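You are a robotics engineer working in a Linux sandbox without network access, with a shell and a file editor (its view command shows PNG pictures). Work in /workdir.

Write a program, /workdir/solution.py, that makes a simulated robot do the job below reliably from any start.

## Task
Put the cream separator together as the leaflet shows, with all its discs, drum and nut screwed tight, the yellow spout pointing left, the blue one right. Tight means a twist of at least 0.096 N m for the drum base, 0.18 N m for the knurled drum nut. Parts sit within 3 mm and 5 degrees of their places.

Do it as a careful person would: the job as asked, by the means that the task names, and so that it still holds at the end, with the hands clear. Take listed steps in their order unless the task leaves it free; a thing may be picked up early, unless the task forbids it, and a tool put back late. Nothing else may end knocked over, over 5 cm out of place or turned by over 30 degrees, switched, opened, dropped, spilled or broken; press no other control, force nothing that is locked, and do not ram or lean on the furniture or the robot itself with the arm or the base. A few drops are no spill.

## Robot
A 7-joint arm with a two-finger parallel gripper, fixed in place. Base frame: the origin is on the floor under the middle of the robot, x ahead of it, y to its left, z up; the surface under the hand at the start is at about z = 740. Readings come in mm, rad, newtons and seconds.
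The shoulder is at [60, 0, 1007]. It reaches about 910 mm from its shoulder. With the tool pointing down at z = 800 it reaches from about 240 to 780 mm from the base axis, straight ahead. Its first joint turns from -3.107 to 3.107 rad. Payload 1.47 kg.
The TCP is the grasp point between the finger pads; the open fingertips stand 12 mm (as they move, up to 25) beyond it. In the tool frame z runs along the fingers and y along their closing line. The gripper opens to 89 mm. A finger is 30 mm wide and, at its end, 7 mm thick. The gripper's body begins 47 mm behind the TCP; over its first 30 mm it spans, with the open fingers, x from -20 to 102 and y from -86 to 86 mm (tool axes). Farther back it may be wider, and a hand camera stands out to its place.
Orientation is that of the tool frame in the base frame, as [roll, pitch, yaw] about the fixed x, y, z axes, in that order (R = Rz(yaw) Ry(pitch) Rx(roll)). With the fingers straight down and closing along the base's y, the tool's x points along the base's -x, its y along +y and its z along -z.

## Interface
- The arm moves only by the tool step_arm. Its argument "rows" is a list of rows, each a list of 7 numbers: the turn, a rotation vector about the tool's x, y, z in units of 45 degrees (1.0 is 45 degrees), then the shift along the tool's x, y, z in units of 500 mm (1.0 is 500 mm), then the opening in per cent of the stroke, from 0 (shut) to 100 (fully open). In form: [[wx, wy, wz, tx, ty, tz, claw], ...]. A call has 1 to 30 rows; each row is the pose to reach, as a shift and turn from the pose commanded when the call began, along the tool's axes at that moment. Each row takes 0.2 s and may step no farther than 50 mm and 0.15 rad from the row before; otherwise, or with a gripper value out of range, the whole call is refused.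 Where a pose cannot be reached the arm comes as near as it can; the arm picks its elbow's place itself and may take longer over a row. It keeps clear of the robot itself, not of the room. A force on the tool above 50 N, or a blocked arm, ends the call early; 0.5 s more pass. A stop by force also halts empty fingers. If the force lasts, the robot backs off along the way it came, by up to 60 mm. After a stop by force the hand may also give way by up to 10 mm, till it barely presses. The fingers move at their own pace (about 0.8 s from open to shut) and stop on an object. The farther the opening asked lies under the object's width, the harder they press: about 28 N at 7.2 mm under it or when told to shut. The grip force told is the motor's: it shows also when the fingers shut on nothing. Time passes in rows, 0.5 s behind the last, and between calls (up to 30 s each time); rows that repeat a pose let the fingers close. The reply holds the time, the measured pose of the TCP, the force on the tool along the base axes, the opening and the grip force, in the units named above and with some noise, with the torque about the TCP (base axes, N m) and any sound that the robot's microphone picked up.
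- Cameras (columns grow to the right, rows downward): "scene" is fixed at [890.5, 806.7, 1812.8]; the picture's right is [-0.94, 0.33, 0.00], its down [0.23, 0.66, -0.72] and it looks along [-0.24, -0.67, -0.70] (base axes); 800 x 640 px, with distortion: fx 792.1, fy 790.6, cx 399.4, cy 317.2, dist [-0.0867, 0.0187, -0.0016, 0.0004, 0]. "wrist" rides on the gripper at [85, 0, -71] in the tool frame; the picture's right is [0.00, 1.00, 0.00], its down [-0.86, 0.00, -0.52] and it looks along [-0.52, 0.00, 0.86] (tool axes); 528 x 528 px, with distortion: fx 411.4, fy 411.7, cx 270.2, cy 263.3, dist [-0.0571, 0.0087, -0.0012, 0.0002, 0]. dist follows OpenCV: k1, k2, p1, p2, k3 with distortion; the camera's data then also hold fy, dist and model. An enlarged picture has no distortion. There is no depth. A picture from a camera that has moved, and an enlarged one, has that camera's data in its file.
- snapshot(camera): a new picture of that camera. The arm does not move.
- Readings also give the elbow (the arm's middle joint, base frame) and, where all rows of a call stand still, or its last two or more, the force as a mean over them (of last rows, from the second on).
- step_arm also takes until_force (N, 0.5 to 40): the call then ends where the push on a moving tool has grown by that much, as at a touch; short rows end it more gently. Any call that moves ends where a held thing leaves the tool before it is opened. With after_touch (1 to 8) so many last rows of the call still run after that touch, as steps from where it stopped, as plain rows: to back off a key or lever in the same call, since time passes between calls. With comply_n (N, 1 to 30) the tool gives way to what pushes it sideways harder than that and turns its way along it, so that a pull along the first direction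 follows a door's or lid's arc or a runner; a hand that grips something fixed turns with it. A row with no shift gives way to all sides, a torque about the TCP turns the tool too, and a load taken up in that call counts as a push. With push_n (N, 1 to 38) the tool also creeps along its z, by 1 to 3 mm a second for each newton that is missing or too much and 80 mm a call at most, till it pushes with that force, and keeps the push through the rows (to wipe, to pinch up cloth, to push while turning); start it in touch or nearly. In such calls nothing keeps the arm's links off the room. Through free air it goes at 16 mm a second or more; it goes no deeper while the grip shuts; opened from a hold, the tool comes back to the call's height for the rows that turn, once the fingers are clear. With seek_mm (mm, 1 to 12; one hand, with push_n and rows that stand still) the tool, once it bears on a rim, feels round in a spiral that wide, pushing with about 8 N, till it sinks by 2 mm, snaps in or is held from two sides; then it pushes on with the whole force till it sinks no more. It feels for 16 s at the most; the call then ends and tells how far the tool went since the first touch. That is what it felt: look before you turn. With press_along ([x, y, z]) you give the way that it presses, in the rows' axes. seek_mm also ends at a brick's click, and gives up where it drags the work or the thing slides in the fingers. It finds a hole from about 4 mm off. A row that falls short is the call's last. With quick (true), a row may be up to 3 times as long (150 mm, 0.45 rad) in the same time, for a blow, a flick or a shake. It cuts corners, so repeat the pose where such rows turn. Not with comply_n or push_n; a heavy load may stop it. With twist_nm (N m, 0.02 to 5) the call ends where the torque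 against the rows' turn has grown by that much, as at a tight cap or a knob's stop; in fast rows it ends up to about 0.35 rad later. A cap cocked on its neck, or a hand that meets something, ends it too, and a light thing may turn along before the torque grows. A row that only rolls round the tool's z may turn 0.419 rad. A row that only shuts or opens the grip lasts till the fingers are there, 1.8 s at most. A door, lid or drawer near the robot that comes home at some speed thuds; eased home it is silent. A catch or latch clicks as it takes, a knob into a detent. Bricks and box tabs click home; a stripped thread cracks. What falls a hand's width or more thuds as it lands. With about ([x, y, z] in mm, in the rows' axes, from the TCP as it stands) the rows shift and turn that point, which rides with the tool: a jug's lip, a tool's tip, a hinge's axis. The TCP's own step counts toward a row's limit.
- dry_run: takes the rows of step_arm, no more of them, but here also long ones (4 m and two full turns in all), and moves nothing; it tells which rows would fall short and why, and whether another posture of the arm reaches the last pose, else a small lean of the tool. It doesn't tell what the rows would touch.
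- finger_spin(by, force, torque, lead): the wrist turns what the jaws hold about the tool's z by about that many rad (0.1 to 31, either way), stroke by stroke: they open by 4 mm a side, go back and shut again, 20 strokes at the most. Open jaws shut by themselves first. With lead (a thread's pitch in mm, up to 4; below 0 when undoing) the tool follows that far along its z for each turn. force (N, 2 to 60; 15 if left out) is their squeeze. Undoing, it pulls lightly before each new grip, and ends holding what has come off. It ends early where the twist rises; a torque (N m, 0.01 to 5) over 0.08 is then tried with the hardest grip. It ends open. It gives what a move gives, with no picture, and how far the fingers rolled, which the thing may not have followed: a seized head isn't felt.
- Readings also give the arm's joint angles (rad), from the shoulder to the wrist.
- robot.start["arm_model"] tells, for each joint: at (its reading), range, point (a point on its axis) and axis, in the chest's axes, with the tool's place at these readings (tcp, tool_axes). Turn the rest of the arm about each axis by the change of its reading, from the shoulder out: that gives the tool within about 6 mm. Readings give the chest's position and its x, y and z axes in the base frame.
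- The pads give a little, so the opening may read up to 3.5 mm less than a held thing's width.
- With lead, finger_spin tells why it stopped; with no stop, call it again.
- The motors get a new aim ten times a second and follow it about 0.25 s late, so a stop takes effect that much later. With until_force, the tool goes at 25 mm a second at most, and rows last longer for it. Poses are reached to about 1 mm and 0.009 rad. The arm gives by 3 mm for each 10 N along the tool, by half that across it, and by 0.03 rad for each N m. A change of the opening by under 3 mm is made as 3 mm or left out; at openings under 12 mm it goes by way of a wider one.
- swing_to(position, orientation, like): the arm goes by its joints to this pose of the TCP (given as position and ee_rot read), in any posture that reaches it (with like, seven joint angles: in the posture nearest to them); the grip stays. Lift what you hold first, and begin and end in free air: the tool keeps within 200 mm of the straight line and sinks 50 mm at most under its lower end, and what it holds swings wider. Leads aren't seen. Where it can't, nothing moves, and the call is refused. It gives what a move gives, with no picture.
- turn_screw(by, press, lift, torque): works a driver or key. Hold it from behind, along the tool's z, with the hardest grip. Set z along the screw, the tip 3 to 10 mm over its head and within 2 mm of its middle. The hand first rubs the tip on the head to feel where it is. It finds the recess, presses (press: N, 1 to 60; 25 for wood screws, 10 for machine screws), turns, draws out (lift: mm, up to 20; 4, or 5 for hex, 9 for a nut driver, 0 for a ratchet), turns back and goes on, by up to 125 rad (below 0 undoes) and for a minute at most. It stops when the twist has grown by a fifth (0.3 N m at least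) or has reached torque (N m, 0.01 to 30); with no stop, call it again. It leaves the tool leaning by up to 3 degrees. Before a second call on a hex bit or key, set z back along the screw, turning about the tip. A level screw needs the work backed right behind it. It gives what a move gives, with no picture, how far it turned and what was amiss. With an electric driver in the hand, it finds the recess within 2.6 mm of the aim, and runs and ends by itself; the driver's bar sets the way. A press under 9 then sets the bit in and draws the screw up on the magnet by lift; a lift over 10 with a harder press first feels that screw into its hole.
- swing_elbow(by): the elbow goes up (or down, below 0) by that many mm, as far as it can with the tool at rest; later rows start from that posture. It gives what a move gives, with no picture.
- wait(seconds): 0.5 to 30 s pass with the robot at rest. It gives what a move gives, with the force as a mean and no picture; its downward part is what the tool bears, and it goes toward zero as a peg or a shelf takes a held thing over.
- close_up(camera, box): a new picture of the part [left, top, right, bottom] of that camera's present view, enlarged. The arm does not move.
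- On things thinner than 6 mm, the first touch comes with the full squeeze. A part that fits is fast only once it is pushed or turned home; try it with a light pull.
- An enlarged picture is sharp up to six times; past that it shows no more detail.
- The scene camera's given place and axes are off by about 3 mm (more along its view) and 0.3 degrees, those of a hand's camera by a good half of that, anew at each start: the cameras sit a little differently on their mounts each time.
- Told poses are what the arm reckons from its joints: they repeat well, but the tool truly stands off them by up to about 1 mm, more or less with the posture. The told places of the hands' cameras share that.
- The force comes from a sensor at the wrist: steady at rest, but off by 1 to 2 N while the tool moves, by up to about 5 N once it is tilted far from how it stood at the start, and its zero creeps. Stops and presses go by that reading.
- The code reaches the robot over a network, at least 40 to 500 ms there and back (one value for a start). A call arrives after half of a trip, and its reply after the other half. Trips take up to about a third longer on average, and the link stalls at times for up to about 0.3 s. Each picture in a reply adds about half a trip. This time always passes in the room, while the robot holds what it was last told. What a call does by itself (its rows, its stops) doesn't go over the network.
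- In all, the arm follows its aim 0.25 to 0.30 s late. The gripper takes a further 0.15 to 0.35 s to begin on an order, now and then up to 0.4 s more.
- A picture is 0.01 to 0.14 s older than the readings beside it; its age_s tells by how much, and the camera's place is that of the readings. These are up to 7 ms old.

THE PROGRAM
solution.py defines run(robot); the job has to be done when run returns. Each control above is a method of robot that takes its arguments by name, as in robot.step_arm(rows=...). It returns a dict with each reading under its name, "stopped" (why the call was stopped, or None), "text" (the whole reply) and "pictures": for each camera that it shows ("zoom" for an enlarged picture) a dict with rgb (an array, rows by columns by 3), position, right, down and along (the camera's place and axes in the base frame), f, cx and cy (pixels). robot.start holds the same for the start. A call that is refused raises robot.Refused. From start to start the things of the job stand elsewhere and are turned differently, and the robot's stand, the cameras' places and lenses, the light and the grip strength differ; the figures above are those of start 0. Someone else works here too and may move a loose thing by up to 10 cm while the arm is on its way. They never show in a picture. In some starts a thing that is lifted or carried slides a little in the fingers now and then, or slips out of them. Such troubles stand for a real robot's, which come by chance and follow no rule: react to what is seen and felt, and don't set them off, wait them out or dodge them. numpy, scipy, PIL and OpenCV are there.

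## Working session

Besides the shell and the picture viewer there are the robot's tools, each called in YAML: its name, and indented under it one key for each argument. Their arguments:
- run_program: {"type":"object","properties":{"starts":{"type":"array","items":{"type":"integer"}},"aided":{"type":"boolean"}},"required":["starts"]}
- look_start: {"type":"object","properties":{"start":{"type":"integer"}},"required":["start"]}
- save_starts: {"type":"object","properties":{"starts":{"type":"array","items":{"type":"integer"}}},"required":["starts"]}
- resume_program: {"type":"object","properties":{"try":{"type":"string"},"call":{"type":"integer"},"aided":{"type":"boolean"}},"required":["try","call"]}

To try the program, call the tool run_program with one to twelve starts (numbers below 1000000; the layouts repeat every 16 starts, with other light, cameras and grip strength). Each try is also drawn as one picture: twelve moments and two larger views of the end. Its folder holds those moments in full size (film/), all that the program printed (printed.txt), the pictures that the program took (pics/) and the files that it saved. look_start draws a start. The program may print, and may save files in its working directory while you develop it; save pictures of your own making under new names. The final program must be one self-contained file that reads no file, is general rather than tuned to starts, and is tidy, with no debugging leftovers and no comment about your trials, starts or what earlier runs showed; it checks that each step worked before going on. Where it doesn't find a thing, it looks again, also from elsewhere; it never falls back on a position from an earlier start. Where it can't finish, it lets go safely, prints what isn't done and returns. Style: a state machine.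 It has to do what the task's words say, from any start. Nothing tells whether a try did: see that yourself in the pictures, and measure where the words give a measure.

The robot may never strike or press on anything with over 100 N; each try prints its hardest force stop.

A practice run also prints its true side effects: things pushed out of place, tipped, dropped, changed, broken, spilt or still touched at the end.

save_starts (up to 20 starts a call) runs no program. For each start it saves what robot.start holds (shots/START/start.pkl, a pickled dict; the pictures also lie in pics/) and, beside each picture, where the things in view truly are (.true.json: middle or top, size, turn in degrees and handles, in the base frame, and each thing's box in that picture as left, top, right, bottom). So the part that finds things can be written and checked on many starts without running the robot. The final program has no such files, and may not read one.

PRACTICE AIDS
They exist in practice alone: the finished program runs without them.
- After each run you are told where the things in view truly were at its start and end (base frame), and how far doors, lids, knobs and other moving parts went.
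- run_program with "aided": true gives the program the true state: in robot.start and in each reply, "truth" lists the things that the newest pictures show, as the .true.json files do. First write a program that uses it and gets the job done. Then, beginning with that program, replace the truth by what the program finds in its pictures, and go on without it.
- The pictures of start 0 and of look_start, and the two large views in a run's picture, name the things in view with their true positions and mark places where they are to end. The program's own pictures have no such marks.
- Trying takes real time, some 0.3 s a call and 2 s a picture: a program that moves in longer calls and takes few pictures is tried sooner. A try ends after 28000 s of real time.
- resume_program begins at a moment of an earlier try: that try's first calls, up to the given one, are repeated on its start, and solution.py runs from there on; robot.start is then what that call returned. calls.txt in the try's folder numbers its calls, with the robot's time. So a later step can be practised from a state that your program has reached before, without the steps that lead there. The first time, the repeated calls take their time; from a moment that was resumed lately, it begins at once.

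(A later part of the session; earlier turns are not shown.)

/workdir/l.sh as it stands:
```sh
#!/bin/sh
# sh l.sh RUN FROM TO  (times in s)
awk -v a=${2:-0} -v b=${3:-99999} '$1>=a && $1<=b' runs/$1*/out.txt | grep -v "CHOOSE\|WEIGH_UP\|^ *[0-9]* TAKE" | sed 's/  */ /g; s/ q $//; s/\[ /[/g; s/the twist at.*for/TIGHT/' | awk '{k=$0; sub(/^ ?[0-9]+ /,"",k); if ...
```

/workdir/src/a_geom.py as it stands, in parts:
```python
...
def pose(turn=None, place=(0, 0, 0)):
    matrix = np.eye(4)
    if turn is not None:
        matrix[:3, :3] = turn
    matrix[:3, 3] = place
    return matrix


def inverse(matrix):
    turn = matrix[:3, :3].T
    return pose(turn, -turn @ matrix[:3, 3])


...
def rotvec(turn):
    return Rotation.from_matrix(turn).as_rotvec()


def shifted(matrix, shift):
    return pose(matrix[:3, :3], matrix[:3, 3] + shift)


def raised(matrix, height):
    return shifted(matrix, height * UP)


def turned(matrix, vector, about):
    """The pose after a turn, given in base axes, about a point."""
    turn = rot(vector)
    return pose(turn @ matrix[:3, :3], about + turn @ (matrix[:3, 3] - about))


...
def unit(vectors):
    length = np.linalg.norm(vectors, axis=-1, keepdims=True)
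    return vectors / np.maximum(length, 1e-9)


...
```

```bash
cd /workdir && sh l.sh 019_start9 440 640 150; ls runs | tail -12
```

```text
 444 fit #215 cone s0.93 v0.48 d[-0.1 0. -0.2] lean 0.1 rot 0.2 true [-0.6 -0. 1.7] tilt 0
 444 fit #215 housing s0.82 v0.68 d[0.3 0. -0.2] lean 0.0 rot 0.0 
 444 stack shift [0.3 0. ]
 450 lower free z 196.3 F [0.4 0.1 0.4]
 458 lower free z 175.5 F [-1.1 -2.5 2. ]
 462 lower TOUCH z 103.4 F [0.4 -1. 0.6]
 464 grip (42,) 42.0
 466 CHECK disc cone #226
 469 fit #229 cone s0.64 v0.41 d[-0.9 -0.4 -7.4] lean 1.5 rot 1.5 true [0.7 1. 7.8] tilt 0
 469 fit #229 cone s0.71 v0.94 d[0.8 0.1 3.7] lean 1.0 rot 1.0 true [-2.3 0.4 -3.2] tilt 0
 469 APPROACH disc cone #229
 469 plan r 489 swivel -1.31 tilt 0.78
 475 fit #233 cone s0.68 v0.94 d[-0.5 0.5 0.1] lean 0.9 rot 0.1 true [-1.8 -0.2 -3.3] tilt 0
 475 fit #233 cone s0.70 v0.94 d[-1.1 0.5 0.1] lean 0.9 rot 0.1 true [-1.2 -0. -3.4] tilt 0
 479 fit #236 cone s0.82 v0.84 d[0.3 -0.1 -0.6] lean 0.8 rot 0.1 true [-1.5 0.1 -2.8] tilt 0
 479 fit #236 cone s0.83 v0.86 d[-0. -1.8 0.1] lean 1.0 rot 0.1 true [-1.2 1.8 -3.5] tilt 0
 487 lower free z 108.6 F [0.3 -0.9 0.9]
 492 fit #244 cone s0.80 v0.60 d[-0.2 0.1 -0.4] lean 1.1 rot 0.1 true [-1. 1.6 -3.1] tilt 0
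 494 grip (0.0,) 22.0
 496 fit #247 cone s0.89 v0.38 d[-0.2 0.3 -0.5] lean 1.0 rot 0.4 true [-1.2 0.9 -3. ] tilt 0
 496 PUT_ON disc cone #247
 500 fit #250 cone s0.70 v0.39 d[0.1 0. -0.3] lean 0.4 rot 0.1 true [-1.1 0.3 -2.8] tilt 1
 500 fit #250 cone s0.83 v0.42 d[0.2 -0.7 -4.5] lean 0.6 rot 0.2 true [-1.3 1.1 1.3] tilt 1
 500 fit #250 housing s0.93 v0.46 d[0.1 -0.9 0.6] lean 0.0 rot 0.0 
 500 stack shift [0.1 -0.9]
 506 lower free z 195.6 F [0.4 -0.3 -0.5]
 513 lower free z 175.4 F [-1.1 -3.3 1.2]
 518 lower free z 103.8 F [-1.9 -4.8 5. ]
 520 grip (42,) 41.5
 522 CHECK disc cone #261
 527 fit #264 cone s0.63 v0.56 d[-0.2 0.3 -2.5] lean 0.7 rot 0.7 true [-0.6 0.6 2.9] tilt 0
 527 fit #264 cone s0.73 v0.94 d[3.4 -0.1 3.8] lean 1.3 rot 1.3 true [-3.7 0.4 -3.4] tilt 0
 527 APPROACH disc cone #264
 527 plan r 486 swivel -0.78 tilt 0.81
 533 fit #268 cone s0.51 v0.94 d[-2. 0.8 0. ] lean 1.1 rot 0.2 true [-1.8 -0.3 -3.4] tilt 0
 533 fit #268 cone s0.73 v0.94 d[-2.8 0.9 -0.2] lean 1.3 rot 0.1 true [-0.9 -0.5 -3.1] tilt 0
 536 fit #271 cone s0.82 v0.82 d[-0.1 0.3 -0.5] lean 1.2 rot 0.2 true [-0.9 -0.8 -2.6] tilt 0
 536 fit #271 cone s0.86 v0.84 d[1. -0.2 -0.2] lean 1.3 rot 0.0 true [-1.9 -0.4 -2.9] tilt 0
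 545 lower free z 107.4 F [0.2 -0.7 0.3]
 549 fit #279 cone s0.80 v0.60 d[0.1 0.1 -0.9] lean 1.1 rot 0.3 true [-2.1 -0.3 -2. ] tilt 0
 549 fit #279 cone s0.90 v0.66 d[-0.3 -1.2 0.2] lean 1.3 rot 0.1 true [-1.6 0.8 -3.1] tilt 0
 551 grip (0.0,) 22.0
 553 fit #282 cone s0.67 v0.42 d[-0.1 -1. -2.8] lean 1.3 rot 0.7 true [-1.5 -0.2 0.1] tilt 0
 553 fit #282 cone s0.81 v0.38 d[-0.2 -1.3 -3.3] lean 1.5 rot 1.2 true [-1.2 1.2 0.6] tilt 0
 553 PUT_ON disc cone #282
 557 fit #285 cone s0.80 v0.37 d[-0.3 -0.1 -0.5] lean 0.6 rot 0.3 true [-1.3 0.9 1.5] tilt 1
 557 fit #285 housing s0.91 v0.46 d[0.7 -0.5 0.6] lean 0.0 rot 0.0 
 557 stack shift [0.7 -0.5]
 563 lower free z 195.7 F [0.4 -0.5 0.3]
 570 lower TOUCH z 187.9 F [-1. -1.3 0.7]
 578 lower TOUCH z 188.9 F [-1.1 -1.4 1. ]
 586 lower free z 174.9 F [0.1 -2.8 0.7]
 590 lower free z 104.1 F [-2.8 -5.2 6.4]
 592 grip (42,) 42.0
 594 CHECK disc cone #304
 599 fit #307 cone s0.72 v0.94 d[-0.4 0.3 -2.7] lean 0.3 rot 0.3 true [-0.4 0.3 3.1] tilt 0
 599 fit #307 cone s0.74 v0.95 d[3.5 0. 4.2] lean 1.2 rot 1.2 true [-3.9 0.3 -3.8] tilt 0
 599 APPROACH disc cone #307
 599 plan r 489 swivel -1.31 tilt 0.80
 605 fit #311 cone s0.42 v0.94 d[-1. 0.1 0.4] lean 1.3 rot 0.1 true [-2.8 0.3 -4.1] tilt 0
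 605 fit #311 cone s0.70 v0.94 d[-3.3 0.8 -0.2] lean 1.2 rot 0.0 true [-0.5 -0.5 -3.6] tilt 0
 608 fit #314 cone s0.89 v0.91 d[0.3 -0. -0.9] lean 1.0 rot 0.3 true [-1. -0.3 -2.7] tilt 0
 608 fit #314 cone s0.88 v0.91 d[1. -1.8 0.4] lean 1.0 rot 0.2 true [-1.6 1.3 -4. ] tilt 0
 616 lower free z 109.2 F [0.4 -0.7 0.2]
 622 fit #322 cone s0.94 v0.65 d[-0.6 -0.3 -0.1] lean 0.7 rot 0.4 true [-1.2 1.6 -3.8] tilt 0
 624 grip (0.0,) 22.0
 626 fit #325 cone s0.83 v0.38 d[-1.3 0.7 -0.6] lean 0.4 rot 1.0 true [-1. 0.8 -2.6] tilt 0
 626 PUT_ON disc cone #325
 630 fit #328 cone s0.72 v0.37 d[0.1 0.1 0.2] lean 0.9 rot 0.5 true [-0.7 1.1 -4.8] tilt 1
 630 fit #328 housing s0.93 v0.49 d[0.2 -0.7 0.7] lean 0.0 rot 0.0 
 630 stack shift [0.2 -0.7]
 636 lower free z 196.4 F [0.4 -0.4 -0.3]
017_start2
017_start3
017_start6
017_start9
018_start0
018_start1
018_start5
018_start9
019_start0
019_start1
019_start6
019_start9
```

```bash
cd /workdir && cat sv.py && python3 sv.py 3 1.0 0 019_start9:229,264,307,314,322,236
```

```text
# python3 sv.py cols scale crop run:n,n,n run:n ...
exec(open('/workdir/dv.py').read())
cols,scale,crop=int(sys.argv[1]),float(sys.argv[2]),int(sys.argv[3]); ims=[]
for a in sys.argv[4:]:
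    r,ns=a.split(':'); L=load(r)
    for n in ns.split(','):
        l=L[int(n)]; v=view_of(l); t=part_of(l,v)
        im=draw(v,[t] if t[1] is not None and not os.environ.get('RAW') else [],things_of(l,'stack') if not l['held'] else (),scale)
        if crop and t[1] is not None:
            c=np.clip(v.project(apply(t[1],t[0].top/2*UP)),crop/2,528-crop/2)*scale; h=int(crop*scale/2); x,y=c.astype(int); im=im[y-h:y+h,x-h:x+h].copy()
        cv2.putText(im,'%s %s %s'%(r,n,l['state']),(4,14),0,.5,(0,255,255),1); ims.append(im)
tile(ims,cols)
```

```bash
cd /workdir && cat dv.py && RAW=1 python3 sv.py 3 2.0 220 019_start9:229,264,307,314,322,236
```

```text
import pickle,glob,os,sys,time
for f in sorted(glob.glob('/workdir/src/[a-z]_*.py')): exec(compile(open(f).read(),f,'exec'))
np.set_printoptions(precision=2,suppress=True,linewidth=170)
MOUNT=pose(np.c_[[0,1,0],[-0.856,0,-0.517],[-0.517,0,0.856]],[85,0,-70.5])
def mount_of(l): return inverse(pose(l['R'],l['p']))@camera_pose(l['pic'])
def draw(view,things,others=(),scale=1,base=None):
    im=view.image[:,:,::-1].astype('u1') if base is None else base
    im=cv2.resize(im,None,fx=scale,fy=scale,interpolation=cv2.INTER_CUBIC)
    for sh,pl in things:
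        _,px,n,_=view.outline(sh,pl,others)
        if len(px)==0: continue
        o,s=view.edge_offsets(px,n,2.0)
        for p,a,b in zip(px,o,s):
            cv2.circle(im,tuple((((p+.5)*scale-.5)*8).astype(int)),8,(0,255,0) if b*ramp(abs(a),1.8,.9)>.4 else (255,0,255),-1,cv2.LINE_AA,3)
    return im
def tile(ims,cols,path='v/a.png'):
    h=max(i.shape[0] for i in ims); w=max(i.shape[1] for i in ims); out=np.zeros((h*((len(ims)+cols-1)//cols),w*cols,3),'u1')
    for k,i in enumerate(ims): out[k//cols*h:k//cols*h+i.shape[0],k%cols*w:k%cols*w+i.shape[1]]=i
    cv2.imwrite(path,out)
NAMES={'rubber ring':RING,'disc cone':CONE,'separator disc':DISC,'brass disc':BRASS,'drum cover':COVER,'milk spout':BLUE,'cream spout':YELLOW,'float chamber':CHAMBER,'float':FLOAT,'separator bowl':BOWL,'milk tap':TAP,'drum base':BASE,'knurled drum nut':NUT}
def true_xy(t):
    c=np.array(t['centre'][:2],float)
    if 'spout' in t['name']: c-=40*level(np.radians(t['yaw']))[:2]
    return c
import json
from PIL import Image
SH={s.name:s for s in [HOUSING,*NAMES.values()]}
def load(run):
    d=glob.glob(f'/workdir/runs/{run}*')[0]; L=pickle.load(open(d+'/log.pkl','rb')); out={}
    F=sorted(glob.glob(d+'/pics/*_wrist.png'),key=lambda f:int(os.path.basename(f).split('_')[0]))
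    for l,f in zip(L,F[len(F)-len(L):] if len(F)!=len(L)+1 else F[1:]): l['file']=f; out[l['n']]=l
    return out
def view_of(l):
    f=l['file']
    return View(dict(l['pic'],rgb=np.array(Image.open(f).convert('RGB'))),l['mount'],l['corr'],l['gap'])
def things_of(l,key): return [(SH[n],p) for n,p in l[key]]
def part_of(l,v):
    st=STEPS[min(l['step'],18)]
    if l['state']=='check': return st.shape,l['stack'][0][1]@pose(rot((st.yaw or 0)*UP),st.seat*UP)
    return st.shape,(v.tool@inverse(l['hold']) if l['held'] else l['place'])
```

View /workdir/v/a.png

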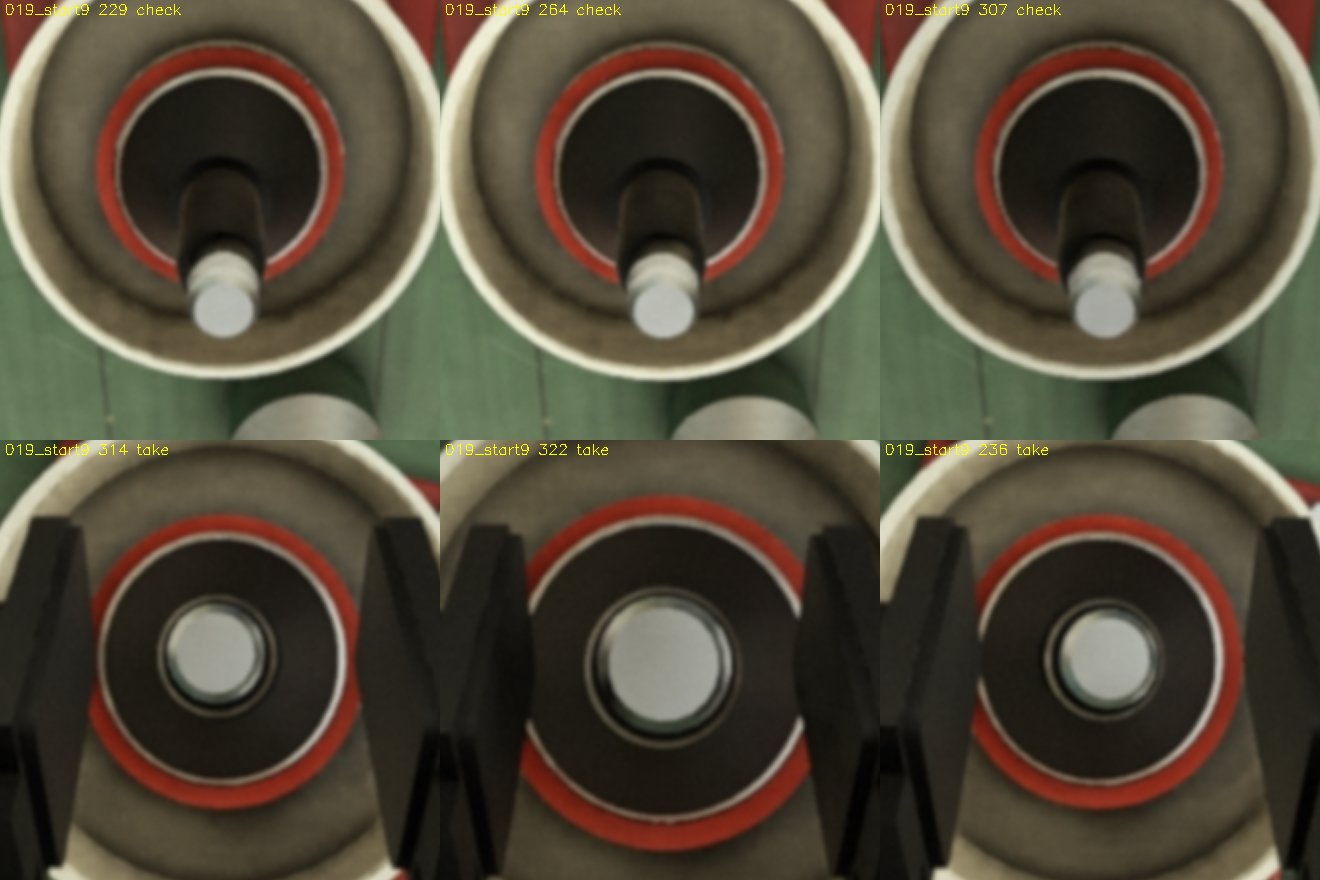

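```bash
cd /workdir && sed -n 100,150p runs/019_start9/res.txt; head -c 1500 runs/019_start9/calls.txt; echo; sed -n 228,236p runs/019_start9/calls.txt | cut -c1-200
```

```text
180 16 [] [1.09, -0.75, -0.16] [3.0, -4.0, -0.0]
182 5 [] [-0.18, -1.22, -0.37] [1.0, -1.0, 1.0]
183 5 [] [0.02, 0.98, 0.43] [1.0, -1.0, 1.0]
184 5 [] [0.02, -0.22, -0.67] [1.0, 7.0, 0.0]
185 17 ['until_force'] [0.9, -0.4, 0.53] [0.0, 0.0, 0.0]
186 5 [] [-0.28, 0.08, 0.13] [-0.0, -2.0, 1.0]
187 3 [] [-0.28, -0.02, 0.23] [-0.0, -2.0, 1.0]
188 3 [] [0.62, -0.02, -0.77] [-0.0, 6.0, -8.0]
189 10 ['until_force'] [-0.4, -0.7, 3.73] [1.0, 1.0, 1.0]
190 3 [] [-0.1, 1.2, 1.2] [-0.0, -10.0, -0.0]
191 6 [] [0.4, -0.9, -1.4] [-1.0, 1.0, -2.0]
193 18 [] [0.29, 1.01, 0.33] [-5.0, 5.0, 5.0]
197 10 [] [-0.59, -1.54, -0.7] [-0.0, -4.0, -2.0]
200 9 [] [0.1, -1.79, 0.52] [-1.0, -3.0, -2.0]
202 5 [] [-0.31, -0.57, -0.4] [-2.0, 2.0, -2.0]
203 3 [] [0.99, -0.57, 0.7] [6.0, 0.0, -2.0]
204 5 [] [-0.31, -0.17, -0.8] [-1.0, 2.0, -2.0]
205 10 ['until_force'] [-0.1, 0.1, 0.76] [0.0, 0.0, 0.0]
206 3 [] [-0.41, -0.17, -0.04] [-3.0, -7.0, 7.0]
207 5 [] [0.29, 0.33, -0.64] [-2.0, 1.0, -2.0]
208 3 [] [-0.01, -0.07, 0.46] [6.0, 0.0, -2.0]
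210 3 [] [-0.25, -1.31, 0.01] [-0.0, -2.0, -1.0]
211 7 [] [0.2, -0.3, -0.1] [0.0, 0.0, 0.0]
214 17 [] [0.38, -0.67, 0.25] [-3.0, 0.0, -0.0]
216 3 [] [-0.28, -0.81, 0.12] [1.0, -3.0, -0.0]
217 3 [] [-0.28, -0.81, 0.12] [1.0, -3.0, -0.0]
218 3 [] [-0.38, 0.39, -0.98] [1.0, -3.0, -0.0]
219 2 ['until_force'] [0.3, -0.1, 0.32] [1.0, -0.0, -2.0]
220 5 [] [0.02, 0.29, 0.52] [2.0, 6.0, -0.0]
221 5 [] [-0.38, -0.41, -0.68] [-7.0, -1.0, -1.0]
222 5 [] [-0.18, 0.49, 0.42] [1.0, -3.0, 1.0]
223 11 ['until_force'] [0.0, -0.8, 0.52] [-5.0, 2.0, -2.0]
224 19 ['until_force', 'comply_n'] [-0.8, -0.2, 1.72] [-0.0, -2.0, -2.0]
225 3 [] [0.0, 0.0, 0.0] [0.0, 0.0, 0.0]
226 6 [] [-0.2, 0.1, 0.1] [0.0, 0.0, 0.0]
228 7 [] [0.32, -0.55, -0.11] [4.0, 2.0, -3.0]
232 17 [] [-1.38, -0.65, 0.11] [4.0, -7.0, 7.0]
235 10 [] [-0.47, -2.13, -0.01] [-8.0, 5.0, -4.0]
237 5 [] [-0.63, -0.32, -0.18] [0.0, -6.0, -4.0]
238 5 [] [-0.63, -0.42, 0.12] [2.0, 3.0, 4.0]
239 3 [] [0.27, -0.32, 0.12] [2.0, 2.0, 4.0]
240 10 ['until_force'] [0.1, 0.2, -0.07] [-0.0, 1.0, -1.0]
241 3 [] [0.27, -0.02, -0.07] [1.0, -6.0, -5.0]
242 5 [] [0.27, -0.02, -0.17] [-8.0, 4.0, 3.0]
243 5 [] [-0.63, -0.02, 0.23] [1.0, 4.0, 3.0]
245 3 [] [-0.7, -0.95, 0.18] [-3.0, -7.0, -9.0]
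246 7 [] [-0.3, -0.1, 0.2] [0.0, -1.0, 1.0]
249 11 [] [-0.7, -1.1, 0.11] [6.0, 3.0, 2.0]
251 5 [] [-0.43, -1.0, -0.12] [-9.0, -5.0, 2.0]
252 5 [] [-0.23, -0.4, -0.22] [0.0, 3.0, 2.0]
253 3 [] [-0.13, 0.8, 0.58] [0.0, 2.0, -6.0]
1 3.6 s swing_to
2 3.8 s dry_run
3 6.8 s step_arm
4 7.0 s snapshot
5 7.4 s dry_run
6 10.3 s step_arm
7 10.5 s snapshot
8 10.9 s dry_run
9 13.9 s step_arm
10 14.1 s snapshot
11 14.5 s dry_run
12 17.4 s step_arm
13 17.6 s snapshot
14 18.0 s dry_run
15 21.0 s step_arm
16 21.2 s snapshot
17 21.6 s dry_run
18 24.5 s step_arm
19 24.7 s snapshot
20 26.7 s dry_run
21 31.7 s step_arm
22 35.4 s step_arm
23 35.6 s snapshot
24 36.1 s dry_run
25 39.6 s step_arm
26 39.8 s snapshot
27 40.3 s dry_run
28 43.2 s step_arm
29 43.5 s snapshot
30 43.9 s dry_run
31 47.0 s step_arm
32 47.3 s snapshot
33 47.7 s dry_run
34 50.9 s step_arm
35 51.1 s snapshot
36 51.5 s dry_run
37 54.5 s step_arm
38 54.7 s snapshot
39 55.2 s dry_run
40 58.7 s step_arm
41 58.9 s snapshot
42 59.3 s dry_run
43 66.1 s step_arm
44 67.8 s step_arm
45 69.2 s step_arm
46 70.9 s step_arm
47 73.0 s step_arm
48 74.5 s step_arm
49 102.4 s dry_run
50 102.8 s dry_run
51 106.0 s step_arm
52 106.2 s snapshot
53 106.6 s dry_run
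54 108.8 s step_arm
55 109.0 s snapshot
56 110.5 s step_arm
57 112.3 s step_arm
58 114.0 s step_arm
59 118.8 s step_arm
60 120.1 s step_arm
61 121.7 s step_arm
62 123.5 s step_arm
63 123.7 s snapshot
64 126.0 s step_arm
65 128.1 s step_arm
66 128.3 s snapshot
67 129.0 s dry_run
68 135.1 s step_arm
69 135.3 s snapshot
70 139.3 s step_arm
71 141.2 s step_arm
72 143.2 s step_arm
73 143.4 s dry_run
74 149.2 s step_arm
75 151.1 s step_arm
76 151.3 s snapshot
77 152.1 s dry_run
78 152.4 s dry_run
79 156.2 s step_arm
80 
228 469.4 s step_arm
229 469.6 s snapshot
230 470.3 s dry_run
231 470.6 s dry_run
232 475.3 s step_arm
233 475.5 s snapshot
234 476.0 s dry_run
235 478.7 s step_arm
236 478.9 s snapshot
```

```bash
cd /workdir && cat src/a_geom.py > solution.py && cat >> solution.py <<'EOF'

def tool_pose(readings):
    return pose(Rotation.from_euler("xyz", readings["ee_rot"]).as_matrix(), readings["position"])
def run(robot):
    out = open('out.txt', 'w')
    aim = tool_pose(robot.start); T0 = aim.copy()
    def go(tag, poses, **kw):
        nonlocal aim
        rows = []
        for p in poses:
            s = inverse(aim) @ p
            rows.append([*rotvec(s[:3, :3]) / (math.pi / 4), *s[:3, 3] / 500, 100])
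        r = robot.step_arm(rows=np.array(rows).tolist(), **kw)
        aim = poses[-1]; m = tool_pose(r)
        print(tag, np.round(m[:3, 3] - aim[:3, 3], 1).tolist(), np.round(1000 * rotvec(m[:3, :3] @ aim[:3, :3].T)).astype(int).tolist(), r['stopped'] or '', file=out, flush=True)
    for k in range(8): go('x+.3', [shifted(aim, [0.3, 0, 0])] * 2)
    for k in range(6): go('xyz+.3', [shifted(aim, [0.3, 0.3, 0.3])] * 2)
    for k in range(7): go('rx+3', [turned(aim, [0.003, 0, 0], aim[:3, 3])] * 2)
    rng = np.random.default_rng(1)
    for size, n in ((3, 1), (3, 3), (20, 1), (20, 3)):
        for k in range(4):
            go('rnd%d/%d' % (size, n), [turned(shifted(aim, size * unit(rng.normal(size=3))), 0.02 * unit(rng.normal(size=3)), aim[:3, 3])] * n)
    for k in range(3):
        t = raised(aim, -20)
        go('slow', [raised(aim, -2.0 * (i + 1)) for i in range(10)])
        go('until', [raised(aim, -2.0 * (i + 1)) for i in range(10)], until_force=5)
        go('still', [aim] * 2)
        go('back', [raised(aim, 40)] * 3)
    for k in range(4):
        a = aim; w = [0, 0.1, 0.1] if k < 2 else [0.1, 0, -0.1]
        go('big', [turned(shifted(a, np.array([8, 12, -6]) * (i + 1)), np.array(w) * (i + 1), a[:3, 3] + np.array([8, 12, -6]) * (i + 1)) for i in range(4)])
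        go('still', [aim] * 3)
        go('jog', [raised(aim, 4), aim, aim])
EOF
```

```text
(no output)
```

run_program:
  starts: [0]

```text
start 0: the program ran to its end; ended at 84 s after 61 calls; force stops 0; side effects: none; picture: runs/020_start0/film.png
truly, at the start (base frame, mm): rubber ring middle [193.0, -267.0, 752.0], turned -135.0 degrees; disc cone middle [331.0, -177.0, 773.0], turned -128.0 degrees; separator disc middle [456.0, 42.0, 752.0], turned -145.0 degrees; separator disc middle [536.0, 87.0, 752.0], turned -138.0 degrees; separator disc middle [670.0, 223.0, 752.0], turned -102.0 degrees; separator disc middle [485.0, -184.0, 752.0], turned -97.0 degrees; separator disc middle [687.0, 18.0, 752.0], turned -36.0 degrees; separator disc middle [814.0, 75.0, 752.0], turned -81.0 degrees; separator disc middle [557.0, -59.0, 752.0], turned 8.0 degrees; brass disc middle [829.0, -69.0, 758.0], turned -132.0 degrees; drum cover middle [547.0, -385.0, 778.0], turned 102.0 degrees; milk spout middle [246.0, -440.0, 764.0], turned -139.0 degrees; cream spout middle [407.0, -558.0, 760.0], turned -148.0 degrees; float chamber middle [-7.0, -539.0, 767.0], turned -7.0 degrees; float middle [51.0, -396.0, 754.0], turned -148.0 degrees; separator bowl middle [785.0, -238.0, 791.0], turned 44.0 degrees
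truly, at the end (base frame, mm): rubber ring middle [193.0, -267.0, 752.0], turned -135.0 degrees; disc cone middle [331.0, -177.0, 773.0], turned -128.0 degrees; separator disc middle [536.0, 87.0, 752.0], turned -138.0 degrees; separator disc middle [670.0, 223.0, 752.0], turned -102.0 degrees; separator disc middle [485.0, -184.0, 752.0], turned -97.0 degrees; separator disc middle [687.0, 18.0, 752.0], turned -36.0 degrees; separator disc middle [814.0, 75.0, 752.0], turned -81.0 degrees; separator disc middle [557.0, -59.0, 752.0], turned 8.0 degrees; brass disc middle [829.0, -69.0, 758.0], turned -132.0 degrees; drum cover middle [547.0, -385.0, 778.0], turned 102.0 degrees; milk spout middle [246.0, -440.0, 764.0], turned -139.0 degrees; cream spout middle [407.0, -558.0, 760.0], turned -148.0 degrees; float chamber middle [-7.0, -539.0, 767.0], turned -7.0 degrees; float middle [51.0, -396.0, 754.0], turned -148.0 degrees; separator bowl middle [785.0, -238.0, 791.0], turned 44.0 degrees; milk tap middle [136.0, -639.0, 805.0], turned -135.0 degrees
```

```bash
cd /workdir && cat runs/020_start0/out.txt | tr -d ',' | paste - - 
```

```text
x+.3 [-0.3 0.0 0.0] [0 0 0] 	x+.3 [-0.6 0.0 0.0] [0 0 0] 
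x+.3 [0.1 -0.3 -0.2] [0 0 0] 	x+.3 [-0.3 -0.3 -0.2] [0 0 0] 
x+.3 [-0.6 -0.3 -0.2] [0 0 0] 	x+.3 [0.4 0.3 -0.3] [0 0 0] 
x+.3 [-0.0 0.3 -0.3] [0 0 0] 	x+.3 [-0.3 0.3 -0.3] [0 0 0] 
xyz+.3 [-0.6 0.0 -0.6] [0 0 0] 	xyz+.3 [0.5 0.1 0.2] [0 0 0] 
xyz+.3 [0.2 -0.2 -0.1] [0 0 0] 	xyz+.3 [-0.1 -0.5 -0.4] [0 0 0] 
xyz+.3 [-0.1 -0.0 0.2] [0 0 0] 	xyz+.3 [-0.4 -0.3 -0.1] [0 0 0] 
rx+3 [-0.4 -0.3 -0.1] [-3 0 0] 	rx+3 [-0.4 -0.3 -0.2] [3 -4 0] 
rx+3 [-0.4 -0.4 -0.1] [0 -4 0] 	rx+3 [-0.4 -0.4 -0.1] [-3 -4 0] 
rx+3 [-0.4 -0.4 -0.1] [-6 -4 0] 	rx+3 [-0.3 -0.5 -0.1] [1 2 0] 
rx+3 [-0.4 -0.5 -0.1] [-2 2 0] 	rnd3/1 [-0.3 0.5 -0.1] [-2 -3 2] 
rnd3/1 [-0.2 0.1 -0.2] [-1 2 3] 	rnd3/1 [-0.4 0.0 -0.1] [2 3 1] 
rnd3/1 [0.2 -0.1 -0.1] [0 -2 -1] 	rnd3/3 [-0.4 0.0 -0.2] [-2 -4 -1] 
rnd3/3 [0.2 0.1 -0.6] [1 -5 3] 	rnd3/3 [0.0 -0.1 -0.2] [3 -1 -1] 
rnd3/3 [-0.8 0.2 0.3] [-1 -3 0] 	rnd20/1 [-0.1 -0.5 0.2] [-1 0 -1] 
rnd20/1 [-0.2 -0.6 -0.2] [3 -1 -1] 	rnd20/1 [-0.4 -0.5 -0.2] [4 2 -4] 
rnd20/1 [-0.1 -0.0 -0.1] [-2 1 0] 	rnd20/3 [-0.3 -0.2 -0.3] [-4 3 0] 
rnd20/3 [-0.9 -0.6 0.0] [2 2 -1] 	rnd20/3 [-0.3 -0.5 -0.4] [-4 -2 1] 
rnd20/3 [-0.3 -0.2 -0.3] [2 -4 1] 	slow [-0.3 0.0 -0.0] [3 -2 1] 
until [0.1 -0.8 -0.4] [2 -4 1] 	still [-0.0 -0.7 -0.3] [2 -4 1] 
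back [-0.0 0.0 -0.1] [2 -4 1] 	slow [-0.0 -0.2 0.1] [3 -2 1] 
until [0.2 -0.7 -0.0] [2 -4 1] 	still [0.1 -0.6 0.1] [2 -4 1] 
back [-0.2 -0.2 -0.3] [2 -4 1] 	slow [-0.0 0.1 -0.9] [3 -2 1] 
until [0.4 -0.1 -0.3] [2 -4 1] 	still [0.4 0.0 -0.2] [2 -4 1] 
back [-0.0 0.2 -0.1] [2 -4 1] 	big [0.5 0.4 0.5] [-1 3 -6] 
still [0.6 0.2 -0.6] [-2 0 4] 	jog [0.3 -0.1 -0.0] [-2 0 4] 
big [-0.0 0.0 0.3] [2 -1 -5] 	still [0.3 0.1 -0.3] [-1 -2 -2] 
jog [0.3 0.0 -0.1] [-1 -2 -2] 	big [-0.0 -0.6 -0.5] [2 1 -3] 
still [-0.2 -0.3 -0.3] [2 1 -3] 	jog [-0.1 -0.3 -0.1] [2 1 -3] 
big [-0.0 -0.3 0.4] [-1 1 1] 	still [0.2 -0.5 0.4] [-1 0 -1] 
jog [0.2 -0.7 -0.1] [-1 0 -1] 	
```

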